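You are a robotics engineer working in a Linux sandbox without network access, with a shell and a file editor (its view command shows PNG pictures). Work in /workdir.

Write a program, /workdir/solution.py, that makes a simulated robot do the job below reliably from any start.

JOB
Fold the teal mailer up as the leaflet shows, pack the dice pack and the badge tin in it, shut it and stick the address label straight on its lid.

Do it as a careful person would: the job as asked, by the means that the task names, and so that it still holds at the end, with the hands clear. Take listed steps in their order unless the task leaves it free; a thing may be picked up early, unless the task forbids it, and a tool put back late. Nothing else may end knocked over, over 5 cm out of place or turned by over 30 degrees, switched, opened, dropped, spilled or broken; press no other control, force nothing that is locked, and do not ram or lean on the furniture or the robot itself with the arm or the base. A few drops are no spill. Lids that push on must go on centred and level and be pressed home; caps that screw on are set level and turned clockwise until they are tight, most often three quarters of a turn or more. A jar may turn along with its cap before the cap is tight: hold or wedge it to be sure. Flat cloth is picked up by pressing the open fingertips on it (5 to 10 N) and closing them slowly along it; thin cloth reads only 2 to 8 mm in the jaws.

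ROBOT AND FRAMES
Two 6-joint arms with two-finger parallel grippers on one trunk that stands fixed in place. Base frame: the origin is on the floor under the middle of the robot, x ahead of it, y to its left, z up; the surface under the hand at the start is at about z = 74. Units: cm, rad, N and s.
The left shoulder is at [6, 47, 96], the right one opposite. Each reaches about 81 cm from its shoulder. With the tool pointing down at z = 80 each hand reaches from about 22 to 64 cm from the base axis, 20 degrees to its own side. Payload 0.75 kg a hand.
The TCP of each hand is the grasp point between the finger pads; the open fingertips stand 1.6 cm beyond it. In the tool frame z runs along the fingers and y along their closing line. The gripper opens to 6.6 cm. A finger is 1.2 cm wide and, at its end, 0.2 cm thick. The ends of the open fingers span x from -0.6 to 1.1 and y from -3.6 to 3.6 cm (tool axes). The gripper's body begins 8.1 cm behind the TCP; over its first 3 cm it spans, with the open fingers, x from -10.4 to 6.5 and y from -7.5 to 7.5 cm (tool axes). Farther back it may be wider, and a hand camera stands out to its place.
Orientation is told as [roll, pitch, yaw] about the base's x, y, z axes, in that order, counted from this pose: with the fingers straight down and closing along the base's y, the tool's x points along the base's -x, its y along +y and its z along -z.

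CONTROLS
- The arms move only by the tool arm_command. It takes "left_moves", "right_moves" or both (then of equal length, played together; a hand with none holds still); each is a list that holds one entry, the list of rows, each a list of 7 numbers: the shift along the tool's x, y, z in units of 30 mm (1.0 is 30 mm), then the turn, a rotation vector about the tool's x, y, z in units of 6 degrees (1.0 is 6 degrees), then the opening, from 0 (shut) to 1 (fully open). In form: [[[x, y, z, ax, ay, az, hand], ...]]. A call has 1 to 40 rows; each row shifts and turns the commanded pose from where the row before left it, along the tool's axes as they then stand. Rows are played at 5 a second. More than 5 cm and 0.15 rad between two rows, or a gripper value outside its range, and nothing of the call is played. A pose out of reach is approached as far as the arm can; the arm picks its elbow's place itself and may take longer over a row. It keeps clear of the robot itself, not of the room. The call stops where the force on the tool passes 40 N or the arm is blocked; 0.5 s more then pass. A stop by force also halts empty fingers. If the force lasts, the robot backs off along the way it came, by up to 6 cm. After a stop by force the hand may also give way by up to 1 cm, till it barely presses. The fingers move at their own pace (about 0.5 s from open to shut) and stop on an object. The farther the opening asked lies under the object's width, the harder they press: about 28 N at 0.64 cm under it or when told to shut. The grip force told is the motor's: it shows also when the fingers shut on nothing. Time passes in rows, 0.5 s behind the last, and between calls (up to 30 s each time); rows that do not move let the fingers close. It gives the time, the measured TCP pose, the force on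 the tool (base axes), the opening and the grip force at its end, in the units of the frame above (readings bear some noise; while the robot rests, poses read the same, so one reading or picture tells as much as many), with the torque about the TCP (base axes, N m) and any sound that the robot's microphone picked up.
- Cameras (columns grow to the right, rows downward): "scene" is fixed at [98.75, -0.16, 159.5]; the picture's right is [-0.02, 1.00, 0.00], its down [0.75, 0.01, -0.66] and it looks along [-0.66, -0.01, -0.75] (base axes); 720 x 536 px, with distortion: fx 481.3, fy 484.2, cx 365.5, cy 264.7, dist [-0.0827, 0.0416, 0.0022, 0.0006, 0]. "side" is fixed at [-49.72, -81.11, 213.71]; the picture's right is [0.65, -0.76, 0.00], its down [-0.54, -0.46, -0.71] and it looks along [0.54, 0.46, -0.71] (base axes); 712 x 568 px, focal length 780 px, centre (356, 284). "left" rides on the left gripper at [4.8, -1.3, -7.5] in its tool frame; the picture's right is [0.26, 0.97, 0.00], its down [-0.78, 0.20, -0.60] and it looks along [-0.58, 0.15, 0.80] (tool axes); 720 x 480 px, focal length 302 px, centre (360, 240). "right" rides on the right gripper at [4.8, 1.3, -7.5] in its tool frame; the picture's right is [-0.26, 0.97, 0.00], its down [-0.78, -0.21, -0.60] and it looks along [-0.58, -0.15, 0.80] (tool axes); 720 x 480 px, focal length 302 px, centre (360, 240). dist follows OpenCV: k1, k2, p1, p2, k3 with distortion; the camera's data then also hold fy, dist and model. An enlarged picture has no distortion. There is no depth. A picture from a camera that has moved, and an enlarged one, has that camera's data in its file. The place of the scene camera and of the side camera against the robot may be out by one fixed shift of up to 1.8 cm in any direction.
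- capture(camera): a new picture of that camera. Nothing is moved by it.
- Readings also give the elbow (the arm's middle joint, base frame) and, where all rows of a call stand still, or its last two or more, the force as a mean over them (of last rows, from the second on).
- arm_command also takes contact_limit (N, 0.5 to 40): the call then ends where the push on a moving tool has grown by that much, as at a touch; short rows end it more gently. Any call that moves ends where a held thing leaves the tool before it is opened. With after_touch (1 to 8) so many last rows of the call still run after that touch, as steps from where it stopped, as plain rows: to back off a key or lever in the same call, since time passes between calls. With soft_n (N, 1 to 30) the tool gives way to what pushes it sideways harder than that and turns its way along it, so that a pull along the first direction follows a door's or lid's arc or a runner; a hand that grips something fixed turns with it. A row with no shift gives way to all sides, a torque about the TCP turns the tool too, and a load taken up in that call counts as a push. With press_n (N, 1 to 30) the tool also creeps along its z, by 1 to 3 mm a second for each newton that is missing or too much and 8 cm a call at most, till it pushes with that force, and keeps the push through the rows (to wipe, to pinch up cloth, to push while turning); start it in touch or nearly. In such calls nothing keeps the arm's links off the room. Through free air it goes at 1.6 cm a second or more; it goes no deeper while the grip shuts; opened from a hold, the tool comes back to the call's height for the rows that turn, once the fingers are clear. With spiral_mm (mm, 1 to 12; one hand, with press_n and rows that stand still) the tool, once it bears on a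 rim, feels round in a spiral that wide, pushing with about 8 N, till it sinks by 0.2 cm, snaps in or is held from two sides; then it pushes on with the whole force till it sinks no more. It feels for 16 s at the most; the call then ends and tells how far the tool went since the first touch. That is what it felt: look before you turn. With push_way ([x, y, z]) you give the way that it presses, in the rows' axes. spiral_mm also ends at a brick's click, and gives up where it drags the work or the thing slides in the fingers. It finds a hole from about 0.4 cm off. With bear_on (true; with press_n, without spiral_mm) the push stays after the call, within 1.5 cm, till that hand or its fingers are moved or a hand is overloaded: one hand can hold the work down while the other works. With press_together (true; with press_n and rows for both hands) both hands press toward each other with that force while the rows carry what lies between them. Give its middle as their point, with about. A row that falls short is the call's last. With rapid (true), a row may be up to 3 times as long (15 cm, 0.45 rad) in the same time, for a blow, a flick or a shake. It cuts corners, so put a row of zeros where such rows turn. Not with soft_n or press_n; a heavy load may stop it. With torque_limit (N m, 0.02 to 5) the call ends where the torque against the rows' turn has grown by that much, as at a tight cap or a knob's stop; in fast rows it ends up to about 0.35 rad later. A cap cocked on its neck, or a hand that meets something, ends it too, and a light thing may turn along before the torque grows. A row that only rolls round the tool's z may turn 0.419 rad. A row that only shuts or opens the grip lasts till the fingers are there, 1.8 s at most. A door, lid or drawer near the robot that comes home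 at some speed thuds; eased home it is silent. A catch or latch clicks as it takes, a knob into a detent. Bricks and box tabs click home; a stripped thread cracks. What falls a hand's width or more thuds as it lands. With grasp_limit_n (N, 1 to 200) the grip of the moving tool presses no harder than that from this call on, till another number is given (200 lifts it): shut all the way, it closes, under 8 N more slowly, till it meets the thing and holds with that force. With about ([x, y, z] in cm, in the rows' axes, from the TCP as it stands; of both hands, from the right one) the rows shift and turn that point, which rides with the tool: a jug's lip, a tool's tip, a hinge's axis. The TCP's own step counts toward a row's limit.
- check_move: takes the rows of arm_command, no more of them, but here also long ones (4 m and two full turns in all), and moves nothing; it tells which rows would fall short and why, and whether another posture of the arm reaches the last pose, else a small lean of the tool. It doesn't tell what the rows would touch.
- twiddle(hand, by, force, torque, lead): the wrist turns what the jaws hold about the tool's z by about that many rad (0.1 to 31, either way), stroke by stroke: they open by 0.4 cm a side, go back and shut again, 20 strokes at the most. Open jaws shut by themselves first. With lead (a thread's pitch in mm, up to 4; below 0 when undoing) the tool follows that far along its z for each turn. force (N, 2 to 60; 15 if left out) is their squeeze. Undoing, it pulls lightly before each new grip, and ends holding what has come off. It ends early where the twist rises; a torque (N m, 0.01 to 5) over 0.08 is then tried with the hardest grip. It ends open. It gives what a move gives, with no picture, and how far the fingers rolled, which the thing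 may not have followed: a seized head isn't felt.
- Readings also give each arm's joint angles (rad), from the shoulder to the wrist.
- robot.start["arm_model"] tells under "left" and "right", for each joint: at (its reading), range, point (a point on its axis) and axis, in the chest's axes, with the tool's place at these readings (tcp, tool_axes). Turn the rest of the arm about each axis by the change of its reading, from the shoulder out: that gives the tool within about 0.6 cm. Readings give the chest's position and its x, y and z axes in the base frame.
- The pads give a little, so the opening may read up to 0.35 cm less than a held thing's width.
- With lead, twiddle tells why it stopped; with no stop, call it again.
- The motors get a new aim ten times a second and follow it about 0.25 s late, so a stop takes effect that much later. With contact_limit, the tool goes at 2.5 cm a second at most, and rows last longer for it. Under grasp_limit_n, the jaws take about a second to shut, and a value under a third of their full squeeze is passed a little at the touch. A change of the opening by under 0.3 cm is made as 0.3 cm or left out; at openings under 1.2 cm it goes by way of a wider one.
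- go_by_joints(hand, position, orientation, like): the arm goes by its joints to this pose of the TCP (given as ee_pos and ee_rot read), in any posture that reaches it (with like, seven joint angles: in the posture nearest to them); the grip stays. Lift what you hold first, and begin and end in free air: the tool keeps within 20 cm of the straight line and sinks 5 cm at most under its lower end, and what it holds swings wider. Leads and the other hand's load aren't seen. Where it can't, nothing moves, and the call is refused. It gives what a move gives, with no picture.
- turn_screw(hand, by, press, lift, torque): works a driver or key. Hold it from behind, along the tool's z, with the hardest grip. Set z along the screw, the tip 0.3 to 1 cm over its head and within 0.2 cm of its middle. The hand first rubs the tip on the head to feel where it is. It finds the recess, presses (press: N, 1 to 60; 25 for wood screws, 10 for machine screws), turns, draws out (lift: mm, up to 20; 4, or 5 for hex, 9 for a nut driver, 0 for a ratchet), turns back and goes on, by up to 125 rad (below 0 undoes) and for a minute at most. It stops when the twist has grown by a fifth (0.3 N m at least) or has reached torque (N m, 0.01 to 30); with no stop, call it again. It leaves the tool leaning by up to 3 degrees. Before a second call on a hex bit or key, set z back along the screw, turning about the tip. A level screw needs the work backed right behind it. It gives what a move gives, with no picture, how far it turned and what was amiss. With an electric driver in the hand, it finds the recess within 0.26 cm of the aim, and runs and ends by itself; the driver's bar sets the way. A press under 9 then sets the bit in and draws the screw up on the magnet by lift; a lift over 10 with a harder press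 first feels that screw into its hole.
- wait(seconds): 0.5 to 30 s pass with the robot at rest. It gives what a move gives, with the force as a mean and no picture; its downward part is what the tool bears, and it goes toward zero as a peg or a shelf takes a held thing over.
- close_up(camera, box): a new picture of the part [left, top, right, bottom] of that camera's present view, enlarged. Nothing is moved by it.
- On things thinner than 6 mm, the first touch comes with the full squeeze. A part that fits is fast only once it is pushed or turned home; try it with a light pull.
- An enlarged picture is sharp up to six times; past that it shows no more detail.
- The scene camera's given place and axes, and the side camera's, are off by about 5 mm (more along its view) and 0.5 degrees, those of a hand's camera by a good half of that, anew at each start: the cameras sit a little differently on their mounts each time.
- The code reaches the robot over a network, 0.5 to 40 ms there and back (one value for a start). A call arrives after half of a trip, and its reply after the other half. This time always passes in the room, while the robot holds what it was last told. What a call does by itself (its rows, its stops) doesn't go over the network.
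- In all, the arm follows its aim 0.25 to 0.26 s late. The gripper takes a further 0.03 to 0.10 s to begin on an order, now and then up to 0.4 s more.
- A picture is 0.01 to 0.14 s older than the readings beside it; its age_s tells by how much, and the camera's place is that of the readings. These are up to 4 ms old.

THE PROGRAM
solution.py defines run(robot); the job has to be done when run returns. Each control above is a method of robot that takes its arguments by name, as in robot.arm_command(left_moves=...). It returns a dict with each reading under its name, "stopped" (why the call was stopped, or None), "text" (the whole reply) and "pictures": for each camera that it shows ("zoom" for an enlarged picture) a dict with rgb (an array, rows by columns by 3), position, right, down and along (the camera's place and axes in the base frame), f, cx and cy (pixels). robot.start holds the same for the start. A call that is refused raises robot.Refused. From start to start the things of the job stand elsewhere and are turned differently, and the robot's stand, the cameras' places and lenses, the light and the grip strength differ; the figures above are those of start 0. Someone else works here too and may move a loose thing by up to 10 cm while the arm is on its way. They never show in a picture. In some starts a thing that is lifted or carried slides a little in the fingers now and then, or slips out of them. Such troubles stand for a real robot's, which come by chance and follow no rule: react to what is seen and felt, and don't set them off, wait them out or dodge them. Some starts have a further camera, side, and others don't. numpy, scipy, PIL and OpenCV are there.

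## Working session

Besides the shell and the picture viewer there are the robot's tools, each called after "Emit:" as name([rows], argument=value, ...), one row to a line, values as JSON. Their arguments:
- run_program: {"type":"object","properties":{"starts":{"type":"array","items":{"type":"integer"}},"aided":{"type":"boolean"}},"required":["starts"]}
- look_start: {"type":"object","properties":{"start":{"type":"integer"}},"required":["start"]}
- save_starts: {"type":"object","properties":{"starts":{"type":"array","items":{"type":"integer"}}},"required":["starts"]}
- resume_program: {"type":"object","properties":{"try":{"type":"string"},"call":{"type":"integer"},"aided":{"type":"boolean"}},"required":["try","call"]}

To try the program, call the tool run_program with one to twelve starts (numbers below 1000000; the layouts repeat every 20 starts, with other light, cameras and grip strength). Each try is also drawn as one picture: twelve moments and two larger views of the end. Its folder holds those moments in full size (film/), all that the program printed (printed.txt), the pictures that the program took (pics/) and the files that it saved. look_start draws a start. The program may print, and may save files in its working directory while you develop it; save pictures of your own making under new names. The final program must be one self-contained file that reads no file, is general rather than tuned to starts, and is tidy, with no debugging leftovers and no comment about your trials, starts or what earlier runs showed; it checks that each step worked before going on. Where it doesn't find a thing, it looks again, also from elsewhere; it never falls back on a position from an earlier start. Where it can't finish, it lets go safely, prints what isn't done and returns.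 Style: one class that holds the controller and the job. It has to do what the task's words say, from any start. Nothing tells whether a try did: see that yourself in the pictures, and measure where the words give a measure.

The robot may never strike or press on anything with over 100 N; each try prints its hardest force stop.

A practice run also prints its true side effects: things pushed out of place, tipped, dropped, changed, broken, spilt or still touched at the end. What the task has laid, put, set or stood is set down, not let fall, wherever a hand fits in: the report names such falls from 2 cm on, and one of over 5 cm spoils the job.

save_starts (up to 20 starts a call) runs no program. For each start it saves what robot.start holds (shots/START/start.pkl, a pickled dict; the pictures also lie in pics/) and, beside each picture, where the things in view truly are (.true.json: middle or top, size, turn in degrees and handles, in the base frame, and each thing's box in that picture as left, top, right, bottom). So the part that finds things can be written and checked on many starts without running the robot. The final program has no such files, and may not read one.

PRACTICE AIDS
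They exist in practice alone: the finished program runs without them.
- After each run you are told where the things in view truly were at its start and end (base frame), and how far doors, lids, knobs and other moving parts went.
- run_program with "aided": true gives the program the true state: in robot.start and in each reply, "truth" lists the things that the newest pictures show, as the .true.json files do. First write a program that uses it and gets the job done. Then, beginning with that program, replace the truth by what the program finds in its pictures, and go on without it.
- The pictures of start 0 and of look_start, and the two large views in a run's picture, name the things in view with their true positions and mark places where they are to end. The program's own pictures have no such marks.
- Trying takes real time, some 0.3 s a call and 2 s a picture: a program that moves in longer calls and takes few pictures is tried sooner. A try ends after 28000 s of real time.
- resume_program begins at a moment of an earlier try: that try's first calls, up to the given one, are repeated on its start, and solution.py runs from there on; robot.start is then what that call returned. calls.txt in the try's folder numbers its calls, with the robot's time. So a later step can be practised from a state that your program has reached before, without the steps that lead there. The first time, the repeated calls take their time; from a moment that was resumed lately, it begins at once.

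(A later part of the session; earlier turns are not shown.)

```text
truly, parts that move: teal mailer right back ear turns from 90 (shut) to 0 (open) degrees: 0 at the start, -77.1 to 141.2 on the way, 89.5 at the end; teal mailer right outer wall turns from 90 (shut) to 0 (open) degrees: -0 at the start, -3.6 to 90.4 on the way, 89.5 at the end; teal mailer right wall top turns from 90 (shut) to 0 (open) degrees: 0 at the start, -0.7 to 99 on the way, 93.5 at the end; teal mailer back wall turns from 90 (shut) to 0 (open) degrees: -0 at the start, -0.1 to 162.2 on the way, 91 at the end; teal mailer right inner wall turns from 90 (shut) to 0 (open) degrees: 0 at the start, 0 to 107.9 on the way, 85.8 at the end; teal mailer right lid wing turns from 90 (shut) to 0 (open) degrees: 0 at the start, 0 to 171.1 on the way, 98.5 at the end; teal mailer right front ear turns from 90 (shut) to 0 (open) degrees: -0 at the start, -61.1 to 161.5 on the way, 89.5 at the end; teal mailer lid turns from 90 (shut) to 0 (open) degrees: -0 at the start, -1 to 91.5 on the way, 91.5 at the end
The mailer is folded, packed, shut and labelled.

start 255: the program ran to its end; ended at 1186 s after 436 calls; force stops 0; side effects: none; picture: runs/159_start255/film.png
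truly, at the start (base frame, cm): teal mailer middle [31.8, -5.1, 74.1], turned -112.0 degrees; dice pack middle [36.4, 32.5, 74.9], turned 113.0 degrees; teal mailer inside top [32.1, -5.2, 74.3], turned -112.0 degrees; badge tin middle [55.5, 29.1, 74.8], turned 66.0 degrees; address label middle [41.0, -41.6, 81.5], turned -119.0 degrees; teal mailer left front ear middle [28.5, 8.6, 74.1], turned to -0.0 degrees (shut 90.0, open 0.0); teal mailer left wall top middle [37.7, 9.4, 74.1], turned to 0.0 degrees (shut 90.0, open 0.0); teal mailer left inner wall middle [38.9, 12.4, 74.1], turned to 0.0 degrees (shut 90.0, open 0.0); teal mailer left outer wall middle [36.4, 6.3, 74.1], turned to -0.0 degrees (shut 90.0, open 0.0); teal mailer back wall middle [39.5, -8.2, 74.1], turned to -0.0 degrees (shut 90.0, open 0.0); teal mailer right back ear middle [35.1, -18.7, 74.1], turned to 0.0 degrees (shut 90.0, open 0.0); teal mailer right outer wall middle [27.1, -16.4, 74.1], turned to -0.0 degrees (shut 90.0, open 0.0); teal mailer front wall middle [24.1, -1.9, 74.1], turned to 0.0 degrees (shut 90.0, open 0.0); teal mailer right wall top middle [25.9, -19.5, 74.1], turned to 0.0 degrees (shut 90.0, open 0.0); teal mailer lid middle [47.1, -11.3, 74.1], turned to -0.0 degrees (shut 90.0, open 0.0); teal mailer right front ear middle [19.9, -12.5, 74.1], turned to -0.0 degrees (shut 90.0, open 0.0)
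truly, at the end (base frame, cm): teal mailer middle [37.2, 2.4, 74.1], turned -93.0 degrees; dice pack middle [37.2, 5.9, 75.2], turned -3.0 degrees; teal mailer inside top [37.6, 2.3, 74.3], turned -93.0 degrees; badge tin middle [37.2, -0.4, 75.1], turned 4.0 degrees; address label middle [37.4, 0.7, 80.0], turned -93.0 degrees; teal mailer left wall top middle [37.7, 11.4, 80.0], turned to 92.8 degrees (shut 90.0, open 0.0); teal mailer left front ear middle [34.6, 11.5, 77.0], turned to 89.5 degrees (shut 90.0, open 0.0); teal mailer left outer wall middle [37.7, 11.7, 77.1], turned to 89.5 degrees (shut 90.0, open 0.0); teal mailer left lid wing middle [37.7, 10.2, 77.7], turned to 99.9 degrees (shut 90.0, open 0.0); teal mailer left inner wall middle [37.7, 11.0, 77.1], turned to 86.5 degrees (shut 90.0, open 0.0); teal mailer right wall top middle [36.7, -6.6, 80.0], turned to 92.9 degrees (shut 90.0, open 0.0); teal mailer left back ear middle [40.6, 11.2, 76.9], turned to 89.5 degrees (shut 90.0, open 0.0); teal mailer right outer wall middle [36.7, -7.0, 77.1], turned to 89.5 degrees (shut 90.0, open 0.0); teal mailer right front ear middle [33.7, -6.5, 77.0], turned to 89.5 degrees (shut 90.0, open 0.0); teal mailer right inner wall middle [36.7, -6.3, 77.1], turned to 86.4 degrees (shut 90.0, open 0.0); teal mailer right lid wing middle [36.9, -5.4, 77.7], turned to 100.1 degrees (shut 90.0, open 0.0)
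truly, parts that move: teal mailer left front ear turns from 90 (shut) to 0 (open) degrees: -0 at the start, -69 to 160.2 on the way, 89.5 at the end; teal mailer left wall top turns from 90 (shut) to 0 (open) degrees: 0 at the start, -0.4 to 94.8 on the way, 92.8 at the end; teal mailer left inner wall turns from 90 (shut) to 0 (open) degrees: 0 at the start, -0.1 to 110.3 on the way, 86.5 at the end; teal mailer left outer wall turns from 90 (shut) to 0 (open) degrees: -0 at the start, -0.1 to 90.5 on the way, 89.5 at the end; teal mailer back wall turns from 90 (shut) to 0 (open) degrees: -0 at the start, -0.1 to 162.1 on the way, 91 at the end; teal mailer right back ear turns from 90 (shut) to 0 (open) degrees: 0 at the start, -76.6 to 145.7 on the way, 89.5 at the end; teal mailer right outer wall turns from 90 (shut) to 0 (open) degrees: -0 at the start, -2.6 to 90.4 on the way, 89.5 at the end; teal mailer front wall turns from 90 (shut) to 0 (open) degrees: 0 at the start, 0 to 160.1 on the way, 89.4 at the end
The mailer is folded, packed, shut and labelled.
```

```bash
cd /workdir; grep -n "go_by" runs/151_start241/calls.txt | cut -d: -f2 | tr '\n' ';'; echo; python3 dev/inside.py 159; sed -n '/def peel_label/,/# The job/p' solution.py
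```

```text
1 1.3 s go_by_joints;2 2.7 s go_by_joints;383 1028.6 s go_by_joints;384 1029.4 s go_by_joints;401 1077.7 s go_by_joints;402 1078.4 s go_by_joints;405 1087.3 s go_by_joints;406 1089.6 s go_by_joints;442 1198.5 s go_by_joints;443 1199.3 s go_by_joints;446 1207.7 s go_by_joints;447 1209.8 s go_by_joints;
244 tuck pics 2 surveys 40 | 245 tuck pics 2 surveys 41 | 246 tuck pics 2 surveys 41 | 247 tuck pics 2 surveys 41 | 248 tuck pics 2 surveys 41 | 249 tuck pics 2 surveys 40 | 250 tuck pics 2 surveys 40 | 251 tuck pics 2 surveys 43 | 252 tuck pics 2 surveys 40 | 253 tuck pics 2 surveys 41 | 254 tuck pics 2 surveys 41 | 255 tuck pics 2 surveys 42 |     def peel_label(self):
        """The right hand pinches the label's free corner and lifts it off the feeder; returns its bearing on the label."""
        place = self.seek(RIGHT, LABEL)
        middle, Q = self.in_box((*place[:2], SQUARE + (place[2] - SQUARE + np.pi / 2) % np.pi - np.pi / 2))
        corner = middle + Q @ LABEL_CORNER + UP * FEEDER_TOP

        def ease(choice):
            bearing, by = choice
            R, landing = Q @ rz(-bearing) @ lean(RIGHT, by), rz(-bearing) @ lean(RIGHT, 79)
            poses = [(corner + shift, R) for shift in (0, R[:, 2] * (-3, -3, 0), UP * 8, UP * 8 - R[:, 2] * 5)]
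            poses += [(LABEL_SPOT + LABEL_CORNER + shift, landing) for shift in (UP, UP * 6, vec(12, -2, 10))]
            return min(self.room(RIGHT, poses), .3) - .004 * abs(bearing - 18) - .015 * (72 - by)

        bearing, by = max(((bearing, by) for bearing in range(-6, 28, 3) for by in (72, 66, 60)), key=ease)
        R = Q @ rz(-bearing) @ lean(RIGHT, by)
        way = unit(R[:, 2] * [1, 1, 0])
        self.swing({RIGHT: key(corner - way * 5 + UP * 10, R, .4)})
        self.go(RIGHT, key(corner - way * 3), key(corner, rows=5), key(rows=3), key(jaw=0, rows=4), key(rows=4))
        self.go(RIGHT, *[key(corner + Q @ vec(0, y, z), rows=6) for y, z in ((0, 1), (0, 2.5), (.5, 5), (0, 8))])
        return bearing

    def lay_label(self):
        """Lines the label up over the lid and lands it far corner first; the left hand holds it while the right slips out."""
        def landing(height, by):
            slack = 9.2 - np.sqrt(9.2 ** 2 - min(height, 3.3) ** 2)
            return key(corner + unit([-6.9, 6.1, 0]) * slack + UP * height, about @ lean(RIGHT, by), rows=6)

        bearing = self.peel_label()
        corner, about = LABEL_SPOT + LABEL_CORNER, rz(-bearing)
        self.swing({RIGHT: key(corner + [12, -2, 10], about @ lean(RIGHT, 76))})
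        self.go(RIGHT, key(corner + UP * 6, about @ lean(RIGHT, 80)), key(rows=5))
        middle, Q = self.see_label(HELD_LABEL, 6)
        spin = rz(-min(np.degrees(np.arctan2(Q[1, 0], Q[0, 0])), WIDEST_BEARING - bearing))
        corner, about = LABEL_SPOT + spin @ (corner - middle), spin @ about
        self.go(RIGHT, *[landing(height, 80) for height in (6, 3.5, 2.5, 1.6)], landing(1, 78))
        spot = LABEL_SPOT + [-1.7, .5, 0]
        self.swing({LEFT: key(spot + [-3, 0, 7], lean(LEFT, 20, 0, -90), .55)})
        self.go(LEFT, key(spot + UP * 3), key(spot + UP, rows=2), key(spot, push=-7 * UP, rows=5), key(rows=3))
        self.go(RIGHT, key(jaw=.15, rows=3, finger=lower(about @ lean(RIGHT, 78))), key(rows=3))
        self.go(RIGHT, key(self.goal(RIGHT)[0] + about @ [3, 0, 0], rows=6), key(corner + [10, -3, 6]))
        self.labelled = True
        self.stand_by(RIGHT)
        self.leave(LEFT, key(spot + [-1, 0, 5]))

    def see_label(self, name, height):
        """Middle and axes of the label at a height over the lid."""
        met, place = 0, None
        for x, y in ((-1, -1), (-3, -4), (-3, 2)):
            if met < .65:
                self.swing({LEFT: key(LABEL_SPOT + [x, y, height + 10], lean(LEFT, 6, 3), 1)})
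                met, place = max((met, place), self.find_thing(self.look(LEFT), name, LID_TOP + height), key=lambda found: found[0])
        if met < .45:
            raise RuntimeError('the label is not to be seen over the lid')
        middle, Q = self.in_box(place)
        return middle + UP * LID_TOP, Q * [np.sign(Q[0, 0]), np.sign(Q[0, 0]), 1]

    def rub_label(self):
        """Presses the label on all over."""
        middle, Q = self.see_label(LABEL, 0)
        dabs = []
        for spread in (1.4, 3.8, 6.2):
            for y in (0, 1.4, 2.8, -1.4, -2.8):
                at = middle + Q[:, 1] * y
                dabs += [key(at + UP * .8, Q @ lean(LEFT, 0, 8), spread / SPAN, 2), key(at, push=-4 * UP, rows=3),
                         key(at + UP * .8, push=0, rows=2)]
        self.go(LEFT, key(middle + UP * 3), *dabs)
        self.leave(LEFT, key(middle + UP * 6))

    # The job
```

View /workdir/v/a.png

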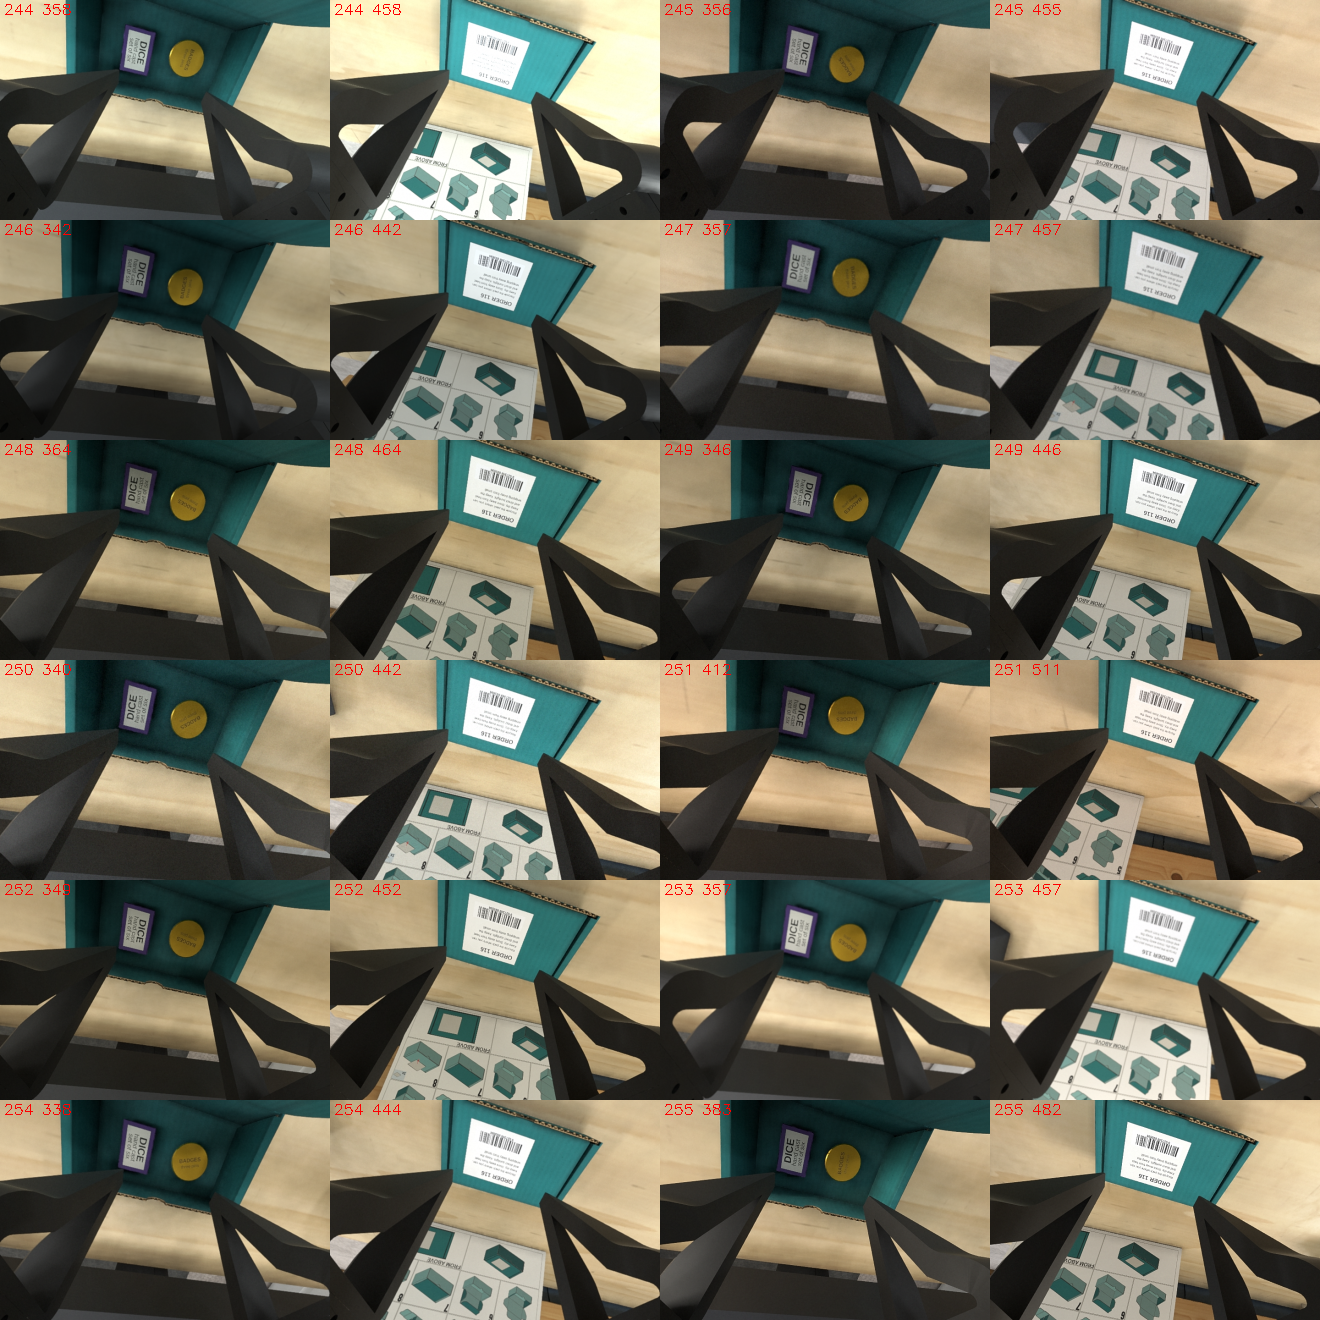

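```bash
cd /workdir && sed -n '392,425p' runs/151_start241/calls.txt | tr '\n' ';'; ls runs/151_start241/pics | grep png | tail -22 | tr '\n' ' '; dev/m 151_start241 3 480 $(ls runs/151_start241/pics | grep png | tail -14 | head -12 | cut -c1-3)
```

```text
392 1053.1 s capture;393 1053.2 s capture;394 1061.9 s arm_command;395 1061.9 s capture;396 1063.7 s arm_command;397 1063.7 s capture;398 1067.5 s arm_command;399 1072.5 s arm_command;400 1076.9 s arm_command;401 1077.7 s go_by_joints;402 1078.4 s go_by_joints;403 1081.8 s arm_command;404 1085.3 s arm_command;405 1087.3 s go_by_joints;406 1089.6 s go_by_joints;407 1089.6 s capture;408 1089.7 s capture;409 1095.1 s arm_command;410 1095.1 s capture;411 1095.2 s capture;412 1100.5 s arm_command;413 1100.5 s capture;414 1104.5 s arm_command;415 1109.5 s arm_command;416 1114.9 s arm_command;417 1119.2 s arm_command;418 1122.0 s arm_command;419 1126.8 s arm_command;420 1126.8 s capture;421 1134.0 s arm_command;422 1140.0 s arm_command;423 1143.2 s arm_command;424 1144.9 s arm_command;425 1147.5 s arm_command;407_left.png 408_right.png 422_left.png 423_right.png 428_left.png 430_left.png 443_left.png 444_right.png 446_right.png 448_right.png 458_left.png 459_right.png 461_left.png 462_right.png 464_right.png 472_left.png 481_left.png 482_right.png 484_left.png 491_left.png 492_right.png 494_left.png 
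```

View /workdir/v/a.png

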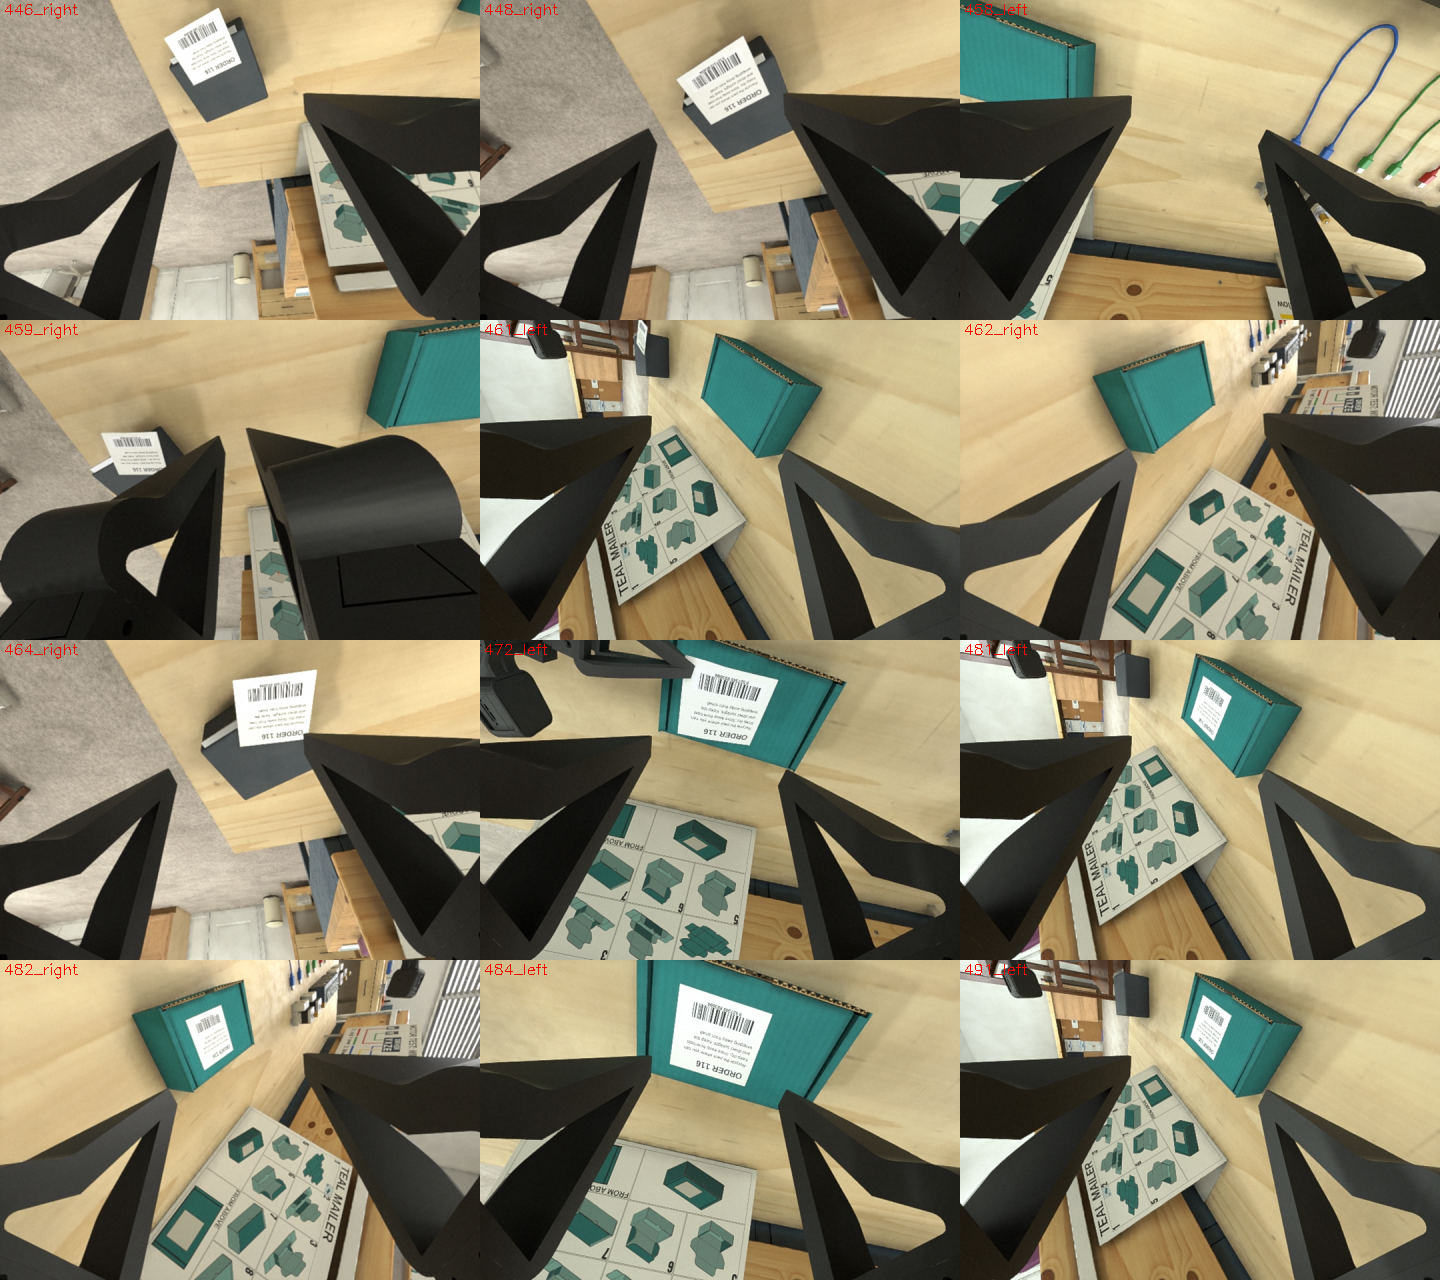

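```bash
cd /workdir && cmp solution.py /tmp/final_159.py && echo same && wc -l solution.py && python3 -m pyflakes solution.py 2>/dev/null; grep -n "open(\|imwrite\|pickle\|truth\|start [0-9]\|trial" solution.py | head; ls -d 1[5-9]*_* | tail -15
```

```text
same
1716 solution.py
1254:    def reopen(self):
1666:                return self.press_lid() if self.folds['lid'] > 66 else self.reopen()ls: cannot access '1[5-9]*_*': No such file or directory
```

Emit:
run_program(starts=[256,257,258,259,260,261,262,263,264,265,266,267], aided=false)

```text
start 256: the program ran to its end; ended at 1104 s after 406 calls; force stops 0; side effects: none; picture: runs/160_start256/film.png
truly, at the start (base frame, cm): teal mailer middle [33.5, 6.7, 74.1], turned -95.0 degrees; dice pack middle [35.8, 42.8, 74.9], turned -21.0 degrees; teal mailer inside top [33.8, 6.7, 74.3], turned -95.0 degrees; badge tin middle [61.4, 44.0, 74.8], turned -141.0 degrees; address label middle [37.2, -42.1, 81.5], turned -81.0 degrees; teal mailer right outer wall middle [32.4, -5.6, 74.1], turned to -0.0 degrees (shut 90.0, open 0.0); teal mailer right wall top middle [32.1, -8.8, 74.1], turned to 0.0 degrees (shut 90.0, open 0.0); teal mailer right inner wall middle [31.9, -12.1, 74.1], turned to 0.0 degrees (shut 90.0, open 0.0); teal mailer right back ear middle [40.7, -5.3, 74.1], turned to 0.0 degrees (shut 90.0, open 0.0); teal mailer right front ear middle [24.3, -3.9, 74.1], turned to -0.0 degrees (shut 90.0, open 0.0); teal mailer right lid wing middle [49.1, -5.0, 74.1], turned to 0.0 degrees (shut 90.0, open 0.0); teal mailer back wall middle [41.8, 6.0, 74.1], turned to -0.0 degrees (shut 90.0, open 0.0); teal mailer front wall middle [25.2, 7.4, 74.1], turned to 0.0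 degrees (shut 90.0, open 0.0); teal mailer left inner wall middle [35.0, 25.4, 74.1], turned to 0.0 degrees (shut 90.0, open 0.0); teal mailer left wall top middle [34.8, 22.2, 74.1], turned to 0.0 degrees (shut 90.0, open 0.0); teal mailer lid middle [49.9, 5.3, 74.1], turned to -0.0 degrees (shut 90.0, open 0.0)
truly, at the end (base frame, cm): teal mailer middle [38.9, 2.1, 74.1], turned -95.0 degrees; teal mailer inside top [39.3, 2.1, 74.3], turned -95.0 degrees; badge tin middle [38.2, -0.9, 75.1], turned -165.0 degrees; address label middle [38.5, 0.3, 80.0], turned -96.0 degrees; teal mailer left wall top middle [39.7, 11.1, 80.0], turned to 92.5 degrees (shut 90.0, open 0.0); teal mailer left front ear middle [36.7, 11.4, 77.0], turned to 89.5 degrees (shut 90.0, open 0.0); teal mailer left outer wall middle [39.8, 11.4, 77.1], turned to 89.5 degrees (shut 90.0, open 0.0); teal mailer left inner wall middle [39.7, 10.7, 77.1], turned to 86.8 degrees (shut 90.0, open 0.0); teal mailer left lid wing middle [39.7, 9.9, 77.7], turned to 100.0 degrees (shut 90.0, open 0.0); teal mailer right wall top middle [38.1, -6.9, 80.0], turned to 93.3 degrees (shut 90.0, open 0.0); label feeder middle [42.0, -41.4, 77.7], turned -81.0 degrees; teal mailer left back ear middle [42.7, 10.8, 76.9], turned to 89.5 degrees (shut 90.0, open 0.0); teal mailer right outer wall middle [38.1, -7.2, 77.1], turned to 89.5 degrees (shut 90.0, open 0.0); teal mailer right front ear middle [35.1, -6.6, 77.0], turned to 89.5 degrees (shut 90.0, open 0.0); teal mailer right inner wall middle [38.1, -6.5, 77.1], turned to 86.0 degrees (shut 90.0, open 0.0); teal mailer right lid wing middle [38.3, -5.7, 77.7], turned to 100.0 degrees (shut 90.0, open 0.0)
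truly, parts that move: teal mailer right outer wall turns from 90 (shut) to 0 (open) degrees: -0 at the start, -4 to 90.5 on the way, 89.5 at the end; teal mailer right wall top turns from 90 (shut) to 0 (open) degrees: 0 at the start, -0.7 to 99 on the way, 93.3 at the end; teal mailer right inner wall turns from 90 (shut) to 0 (open) degrees: 0 at the start, 0 to 110.5 on the way, 86 at the end; teal mailer right back ear turns from 90 (shut) to 0 (open) degrees: 0 at the start, -70.9 to 146.9 on the way, 89.5 at the end; teal mailer right front ear turns from 90 (shut) to 0 (open) degrees: -0 at the start, -63.8 to 166.8 on the way, 89.5 at the end; teal mailer right lid wing turns from 90 (shut) to 0 (open) degrees: 0 at the start, 0 to 172 on the way, 100 at the end; teal mailer back wall turns from 90 (shut) to 0 (open) degrees: -0 at the start, -0.1 to 160.4 on the way, 91 at the end; teal mailer front wall turns from 90 (shut) to 0 (open) degrees: 0 at the start, 0 to 158.5 on the way, 89.4 at the end
The mailer is folded, packed, shut and labelled.

start 257: the program ran to its end; ended at 1107 s after 406 calls; force stops 0; side effects: none; picture: runs/160_start257/film.png
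truly, at the start (base frame, cm): teal mailer middle [27.7, -2.0, 74.1], turned -76.0 degrees; dice pack middle [38.9, 36.6, 74.9], turned 100.0 degrees; teal mailer inside top [28.1, -1.9, 74.3], turned -76.0 degrees; badge tin middle [62.2, 31.9, 74.8], turned 169.0 degrees; address label middle [45.2, -48.6, 81.5], turned -107.0 degrees; teal mailer right back ear middle [38.4, -11.1, 74.1], turned to 0.0 degrees (shut 90.0, open 0.0); teal mailer right wall top middle [31.4, -17.1, 74.1], turned to 0.0 degrees (shut 90.0, open 0.0); teal mailer right inner wall middle [32.2, -20.2, 74.1], turned to 0.0 degrees (shut 90.0, open 0.0); teal mailer right outer wall middle [30.7, -13.9, 74.1], turned to -0.0 degrees (shut 90.0, open 0.0); teal mailer right lid wing middle [46.3, -8.1, 74.1], turned to 0.0 degrees (shut 90.0, open 0.0); teal mailer right front ear middle [22.5, -15.0, 74.1], turned to -0.0 degrees (shut 90.0, open 0.0); teal mailer back wall middle [35.9, 0.0, 74.1], turned to -0.0 degrees (shut 90.0, open 0.0); teal mailer lid middle [43.8, 2.0, 74.1], turned to -0.0 degrees (shut 90.0, open 0.0); teal mailer left lid wing middle [41.4, 12.0, 74.1], turned to 0.0 degrees (shut 90.0, open 0.0); teal mailer left back ear middle [33.0, 11.0, 74.1], turned to 0.0 degrees (shut 90.0, open 0.0); teal mailer front wall middle [19.6, -3.9, 74.1], turned to 0.0 degrees (shut 90.0, open 0.0)
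truly, at the end (base frame, cm): teal mailer middle [37.3, 2.2, 74.1], turned -92.0 degrees; dice pack middle [37.0, 5.5, 75.2], turned -1.0 degrees; teal mailer inside top [37.7, 2.2, 74.3], turned -92.0 degrees; badge tin middle [36.4, -0.9, 75.1], turned -150.0 degrees; address label middle [37.0, 0.5, 80.0], turned -92.0 degrees; teal mailer left wall top middle [37.6, 11.2, 80.0], turned to 92.6 degrees (shut 90.0, open 0.0); teal mailer left front ear middle [34.5, 11.3, 77.0], turned to 89.5 degrees (shut 90.0, open 0.0); teal mailer left outer wall middle [37.6, 11.6, 77.1], turned to 89.5 degrees (shut 90.0, open 0.0); teal mailer left inner wall middle [37.6, 10.8, 77.1], turned to 86.7 degrees (shut 90.0, open 0.0); teal mailer left lid wing middle [37.6, 10.0, 77.7], turned to 100.0 degrees (shut 90.0, open 0.0); teal mailer right wall top middle [37.0, -6.8, 80.0], turned to 92.5 degrees (shut 90.0, open 0.0); teal mailer left back ear middle [40.5, 11.1, 76.9], turned to 89.5 degrees (shut 90.0, open 0.0); teal mailer right front ear middle [34.0, -6.7, 77.0], turned to 89.5 degrees (shut 90.0, open 0.0); teal mailer right outer wall middle [37.0, -7.1, 77.1], turned to 89.5 degrees (shut 90.0, open 0.0); teal mailer right inner wall middle [37.0, -6.4, 77.1], turned to 86.8 degrees (shut 90.0, open 0.0); teal mailer right lid wing middle [37.2, -5.6, 77.7], turned to 100.0 degrees (shut 90.0, open 0.0)
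truly, parts that move: teal mailer right back ear turns from 90 (shut) to 0 (open) degrees: 0 at the start, -76.6 to 146.5 on the way, 89.5 at the end; teal mailer right wall top turns from 90 (shut) to 0 (open) degrees: 0 at the start, -0.8 to 99 on the way, 92.5 at the end; teal mailer right inner wall turns from 90 (shut) to 0 (open) degrees: 0 at the start, 0 to 108.8 on the way, 86.8 at the end; teal mailer right outer wall turns from 90 (shut) to 0 (open) degrees: -0 at the start, -3.7 to 90.5 on the way, 89.5 at the end; teal mailer right lid wing turns from 90 (shut) to 0 (open) degrees: 0 at the start, 0 to 172 on the way, 100 at the end; teal mailer right front ear turns from 90 (shut) to 0 (open) degrees: -0 at the start, -58.9 to 163.5 on the way, 89.5 at the end; teal mailer back wall turns from 90 (shut) to 0 (open) degrees: -0 at the start, -0.1 to 162.1 on the way, 91 at the end; teal mailer lid turns from 90 (shut) to 0 (open) degrees: -0 at the start, -1.8 to 91.5 on the way, 91.5 at the end
The mailer is folded, packed, shut and labelled.

start 258: the program ran to its end; ended at 1224 s after 452 calls; force stops 0; side effects: none; picture: runs/160_start258/film.png
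truly, at the start (base frame, cm): teal mailer middle [31.9, -10.8, 74.1], turned -100.0 degrees; dice pack middle [51.4, 22.6, 74.9], turned 133.0 degrees; teal mailer inside top [32.3, -10.9, 74.3], turned -100.0 degrees; badge tin middle [57.1, 33.7, 74.8], turned -117.0 degrees; address label middle [44.9, -55.4, 81.5], turned -116.0 degrees; teal mailer left inner wall middle [35.3, 7.7, 74.1], turned to 0.0 degrees (shut 90.0, open 0.0); teal mailer left wall top middle [34.8, 4.5, 74.1], turned to 0.0 degrees (shut 90.0, open 0.0); teal mailer left outer wall middle [34.2, 1.3, 74.1], turned to -0.0 degrees (shut 90.0, open 0.0); teal mailer right back ear middle [38.0, -23.5, 74.1], turned to 0.0 degrees (shut 90.0, open 0.0); teal mailer back wall middle [40.2, -12.3, 74.1], turned to -0.0 degrees (shut 90.0, open 0.0); teal mailer left front ear middle [25.9, 1.9, 74.1], turned to -0.0 degrees (shut 90.0, open 0.0); teal mailer right outer wall middle [29.7, -22.9, 74.1], turned to -0.0 degrees (shut 90.0, open 0.0); teal mailer right lid wing middle [46.4, -24.0, 74.1], turned to 0.0 degrees (shut 90.0, open 0.0); teal mailer lid middle [48.2, -13.8, 74.1], turned to -0.0 degrees (shut 90.0, open 0.0); teal mailer right wall top middle [29.1, -26.1, 74.1], turned to 0.0 degrees (shut 90.0, open 0.0); teal mailer left back ear middle [42.1, -1.1, 74.1], turned to 0.0 degrees (shut 90.0, open 0.0)
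truly, at the end (base frame, cm): teal mailer middle [38.2, 2.0, 74.1], turned -92.0 degrees; dice pack middle [37.7, 5.5, 75.2], turned 179.0 degrees; teal mailer inside top [38.6, 1.9, 74.3], turned -92.0 degrees; badge tin middle [38.0, -0.8, 75.1], turned -77.0 degrees; address label middle [38.1, 0.3, 80.0], turned -92.0 degrees; teal mailer left wall top middle [38.6, 11.0, 80.0], turned to 92.5 degrees (shut 90.0, open 0.0); teal mailer left front ear middle [35.5, 11.1, 77.0], turned to 89.5 degrees (shut 90.0, open 0.0); teal mailer left outer wall middle [38.6, 11.3, 77.1], turned to 89.5 degrees (shut 90.0, open 0.0); teal mailer left lid wing middle [38.6, 9.8, 77.7], turned to 99.1 degrees (shut 90.0, open 0.0); teal mailer left inner wall middle [38.5, 10.6, 77.1], turned to 86.8 degrees (shut 90.0, open 0.0); teal mailer right wall top middle [37.9, -7.1, 80.0], turned to 92.8 degrees (shut 90.0, open 0.0); teal mailer left back ear middle [41.5, 10.9, 76.9], turned to 89.5 degrees (shut 90.0, open 0.0); lead plug middle [41.4, 38.6, 74.7], turned -90.0 degrees; teal mailer right front ear middle [34.8, -6.9, 77.0], turned to 89.5 degrees (shut 90.0, open 0.0); teal mailer right outer wall middle [37.9, -7.4, 77.1], turned to 89.5 degrees (shut 90.0, open 0.0); motor lead middle [29.1, 42.2, 74.3]
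truly, parts that move: teal mailer left inner wall turns from 90 (shut) to 0 (open) degrees: 0 at the start, 0 to 109 on the way, 86.8 at the end; teal mailer left wall top turns from 90 (shut) to 0 (open) degrees: 0 at the start, -0.5 to 94.8 on the way, 92.5 at the end; teal mailer left outer wall turns from 90 (shut) to 0 (open) degrees: -0 at the start, -0.1 to 90.4 on the way, 89.5 at the end; teal mailer right back ear turns from 90 (shut) to 0 (open) degrees: 0 at the start, -73.8 to 155.1 on the way, 89.5 at the end; teal mailer back wall turns from 90 (shut) to 0 (open) degrees: -0 at the start, -0.1 to 161.3 on the way, 91.1 at the end; teal mailer left front ear turns from 90 (shut) to 0 (open) degrees: -0 at the start, -61.9 to 160.5 on the way, 89.5 at the end; teal mailer right outer wall turns from 90 (shut) to 0 (open) degrees: -0 at the start, -2.7 to 90.4 on the way, 89.5 at the end; teal mailer right lid wing turns from 90 (shut) to 0 (open) degrees: 0 at the start, 0 to 172 on the way, 99.8 at the end
The mailer is folded, packed, shut and labelled.

start 259: the program ran to its end; ended at 1149 s after 418 calls; force stops 0; side effects: none; picture: runs/160_start259/film.png
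truly, at the start (base frame, cm): teal mailer middle [26.3, 1.6, 74.1], turned -94.0 degrees; dice pack middle [56.9, 47.5, 74.9], turned 98.0 degrees; teal mailer inside top [26.7, 1.6, 74.3], turned -94.0 degrees; badge tin middle [32.8, 37.9, 74.8], turned -72.0 degrees; address label middle [34.2, -36.1, 81.5], turned -107.0 degrees; teal mailer right outer wall middle [25.6, -10.7, 74.1], turned to -0.0 degrees (shut 90.0, open 0.0); teal mailer right back ear middle [33.8, -10.2, 74.1], turned to 0.0 degrees (shut 90.0, open 0.0); teal mailer left inner wall middle [27.5, 20.4, 74.1], turned to 0.0 degrees (shut 90.0, open 0.0); teal mailer right wall top middle [25.4, -13.9, 74.1], turned to 0.0 degrees (shut 90.0, open 0.0); lead plug middle [41.4, 58.6, 74.7], turned -90.0 degrees; teal mailer back wall middle [34.7, 1.1, 74.1], turned to -0.0 degrees (shut 90.0, open 0.0); teal mailer right inner wall middle [25.2, -17.2, 74.1], turned to 0.0 degrees (shut 90.0, open 0.0); teal mailer right front ear middle [17.4, -9.2, 74.1], turned to -0.0 degrees (shut 90.0, open 0.0); teal mailer left wall top middle [27.3, 17.2, 74.1], turned to 0.0 degrees (shut 90.0, open 0.0); teal mailer front wall middle [18.0, 2.1, 74.1], turned to -0.0 degrees (shut 90.0, open 0.0); teal mailer right lid wing middle [42.3, -9.7, 74.1], turned to 0.0 degrees (shut 90.0, open 0.0)
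truly, at the end (base frame, cm): teal mailer middle [38.4, 2.1, 74.1], turned -91.0 degrees; dice pack middle [37.8, 5.5, 75.2], turned 179.0 degrees; teal mailer inside top [38.8, 2.0, 74.3], turned -91.0 degrees; badge tin middle [37.9, -1.1, 75.1], turned 168.0 degrees; address label middle [38.2, 0.2, 80.0], turned -91.0 degrees; teal mailer left wall top middle [38.6, 11.1, 80.0], turned to 92.9 degrees (shut 90.0, open 0.0); label feeder middle [38.8, -37.5, 77.7], turned -107.0 degrees; teal mailer left front ear middle [35.5, 11.1, 77.0], turned to 89.5 degrees (shut 90.0, open 0.0); teal mailer left outer wall middle [38.6, 11.4, 77.1], turned to 89.5 degrees (shut 90.0, open 0.0); teal mailer left inner wall middle [38.6, 10.7, 77.1], turned to 86.4 degrees (shut 90.0, open 0.0); teal mailer left lid wing middle [38.6, 9.9, 77.7], turned to 99.9 degrees (shut 90.0, open 0.0); teal mailer right wall top middle [38.2, -7.0, 80.0], turned to 93.5 degrees (shut 90.0, open 0.0); teal mailer left back ear middle [41.5, 11.0, 76.9], turned to 89.5 degrees (shut 90.0, open 0.0); teal mailer right outer wall middle [38.2, -7.3, 77.1], turned to 89.5 degrees (shut 90.0, open 0.0); teal mailer right inner wall middle [38.2, -6.6, 77.1], turned to 85.8 degrees (shut 90.0, open 0.0); teal mailer right lid wing middle [38.4, -5.8, 77.7], turned to 99.9 degrees (shut 90.0, open 0.0)
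truly, parts that move: teal mailer right outer wall turns from 90 (shut) to 0 (open) degrees: -0 at the start, -3.1 to 90.4 on the way, 89.5 at the end; teal mailer right back ear turns from 90 (shut) to 0 (open) degrees: 0 at the start, -74.2 to 147.2 on the way, 89.5 at the end; teal mailer left inner wall turns from 90 (shut) to 0 (open) degrees: 0 at the start, -1.7 to 109.5 on the way, 86.4 at the end; teal mailer right wall top turns from 90 (shut) to 0 (open) degrees: 0 at the start, -0.8 to 99 on the way, 93.5 at the end; teal mailer back wall turns from 90 (shut) to 0 (open) degrees: -0 at the start, -0.1 to 161.5 on the way, 91.1 at the end; teal mailer right inner wall turns from 90 (shut) to 0 (open) degrees: 0 at the start, 0 to 110.3 on the way, 85.8 at the end; teal mailer right front ear turns from 90 (shut) to 0 (open) degrees: -0 at the start, -63.6 to 165.1 on the way, 89.5 at the end; teal mailer left wall top turns from 90 (shut) to 0 (open) degrees: 0 at the start, -0.5 to 94.9 on the way, 92.9 at the end
Trying again: the arm stopped: stopped in row 3 (left hand): the held thing left the tool; the commanded pose is now the measured one
The mailer is folded, packed, shut and labelled.

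start 260: the program ran to its end; ended at 1135 s after 409 calls; force stops 0; side effects: none; picture: runs/160_start260/film.png
truly, at the start (base frame, cm): teal mailer middle [31.5, -7.6, 74.1], turned -61.0 degrees; dice pack middle [35.1, 44.7, 74.9], turned 44.0 degrees; teal mailer inside top [31.9, -7.5, 74.3], turned -61.0 degrees; badge tin middle [57.7, 34.7, 74.8], turned 121.0 degrees; address label middle [46.2, -41.4, 81.5], turned -126.0 degrees; teal mailer back wall middle [38.8, -3.6, 74.1], turned to -0.0 degrees (shut 90.0, open 0.0); teal mailer right outer wall middle [37.5, -18.4, 74.1], turned to -0.0 degrees (shut 90.0, open 0.0); teal mailer left lid wing middle [41.0, 9.4, 74.1], turned to 0.0 degrees (shut 90.0, open 0.0); teal mailer front wall middle [24.2, -11.7, 74.1], turned to 0.0 degrees (shut 90.0, open 0.0); teal mailer right back ear middle [44.2, -13.6, 74.1], turned to 0.0 degrees (shut 90.0, open 0.0); teal mailer right front ear middle [29.8, -21.6, 74.1], turned to -0.0 degrees (shut 90.0, open 0.0); teal mailer right wall top middle [39.1, -21.3, 74.1], turned to 0.0 degrees (shut 90.0, open 0.0); teal mailer left back ear middle [33.2, 6.3, 74.1], turned to 0.0 degrees (shut 90.0, open 0.0); teal mailer right inner wall middle [40.6, -24.1, 74.1], turned to 0.0 degrees (shut 90.0, open 0.0); teal mailer left outer wall middle [25.6, 3.1, 74.1], turned to -0.0 degrees (shut 90.0, open 0.0); teal mailer lid middle [46.0, 0.4, 74.1], turned to -0.0 degrees (shut 90.0, open 0.0)
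truly, at the end (base frame, cm): teal mailer middle [39.0, 2.4, 74.1], turned -89.0 degrees; dice pack middle [38.2, 6.0, 75.2], turned -178.0 degrees; teal mailer inside top [39.4, 2.4, 74.3], turned -89.0 degrees; badge tin middle [38.8, -0.6, 75.1], turned 163.0 degrees; address label middle [39.3, 0.5, 80.0], turned -89.0 degrees; teal mailer left wall top middle [38.8, 11.4, 80.0], turned to 91.8 degrees (shut 90.0, open 0.0); teal mailer left front ear middle [35.8, 11.3, 77.0], turned to 89.5 degrees (shut 90.0, open 0.0); teal mailer left outer wall middle [38.8, 11.7, 77.1], turned to 89.5 degrees (shut 90.0, open 0.0); teal mailer left inner wall middle [38.8, 11.0, 77.1], turned to 87.5 degrees (shut 90.0, open 0.0); teal mailer left lid wing middle [38.9, 10.2, 77.7], turned to 99.7 degrees (shut 90.0, open 0.0); teal mailer left back ear middle [41.8, 11.5, 76.9], turned to 89.5 degrees (shut 90.0, open 0.0); teal mailer right wall top middle [39.2, -6.6, 80.0], turned to 93.3 degrees (shut 90.0, open 0.0); teal mailer right front ear middle [36.2, -6.7, 77.0], turned to 89.5 degrees (shut 90.0, open 0.0); teal mailer right outer wall middle [39.3, -7.0, 77.1], turned to 89.5 degrees (shut 90.0, open 0.0); teal mailer right inner wall middle [39.2, -6.3, 77.1], turned to 86.0 degrees (shut 90.0, open 0.0); teal mailer right lid wing middle [39.3, -5.4, 77.7], turned to 100.2 degrees (shut 90.0, open 0.0)
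truly, parts that move: teal mailer back wall turns from 90 (shut) to 0 (open) degrees: -0 at the start, -0.1 to 161.6 on the way, 91 at the end; teal mailer right outer wall turns from 90 (shut) to 0 (open) degrees: -0 at the start, -3 to 90.4 on the way, 89.5 at the end; teal mailer left lid wing turns from 90 (shut) to 0 (open) degrees: 0 at the start, -5.1 to 172 on the way, 99.7 at the end; teal mailer front wall turns from 90 (shut) to 0 (open) degrees: 0 at the start, 0 to 160.3 on the way, 89.4 at the end; teal mailer right back ear turns from 90 (shut) to 0 (open) degrees: 0 at the start, -74.4 to 156.5 on the way, 89.5 at the end; teal mailer right front ear turns from 90 (shut) to 0 (open) degrees: -0 at the start, -69.7 to 159.6 on the way, 89.5 at the end; teal mailer right wall top turns from 90 (shut) to 0 (open) degrees: 0 at the start, -0.7 to 99.1 on the way, 93.3 at the end; teal mailer left back ear turns from 90 (shut) to 0 (open) degrees: 0 at the start, -74.4 to 145.2 on the way, 89.5 at the end
The mailer is folded, packed, shut and labelled.

start 261: the program ran to its end; ended at 1150 s after 432 calls; force stops 0; side effects: none; picture: runs/160_start261/film.png
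truly, at the start (base frame, cm): teal mailer middle [33.0, -3.9, 74.1], turned -124.0 degrees; dice pack middle [53.3, 37.1, 74.9], turned 18.0 degrees; teal mailer inside top [33.4, -4.1, 74.3], turned -124.0 degrees; badge tin middle [53.7, 27.9, 74.8], turned 176.0 degrees; address label middle [40.4, -47.1, 81.5], turned -75.0 degrees; teal mailer left front ear middle [32.5, 10.1, 74.1], turned to -0.0 degrees (shut 90.0, open 0.0); teal mailer left outer wall middle [39.9, 6.3, 74.1], turned to -0.0 degrees (shut 90.0, open 0.0); teal mailer left wall top middle [41.7, 9.0, 74.1], turned to 0.0 degrees (shut 90.0, open 0.0); teal mailer left inner wall middle [43.5, 11.7, 74.1], turned to 0.0 degrees (shut 90.0, open 0.0); teal mailer front wall middle [26.1, 0.7, 74.1], turned to 0.0 degrees (shut 90.0, open 0.0); teal mailer right back ear middle [33.6, -17.9, 74.1], turned to 0.0 degrees (shut 90.0, open 0.0); teal mailer right outer wall middle [26.2, -14.2, 74.1], turned to -0.0 degrees (shut 90.0, open 0.0); teal mailer back wall middle [40.0, -8.6, 74.1], turned to -0.0 degrees (shut 90.0, open 0.0); teal mailer right wall top middle [24.4, -16.9, 74.1], turned to 0.0 degrees (shut 90.0, open 0.0); teal mailer left back ear middle [46.2, 1.0, 74.1], turned to 0.0 degrees (shut 90.0, open 0.0); teal mailer right lid wing middle [41.1, -21.7, 74.1], turned to 0.0 degrees (shut 90.0, open 0.0)
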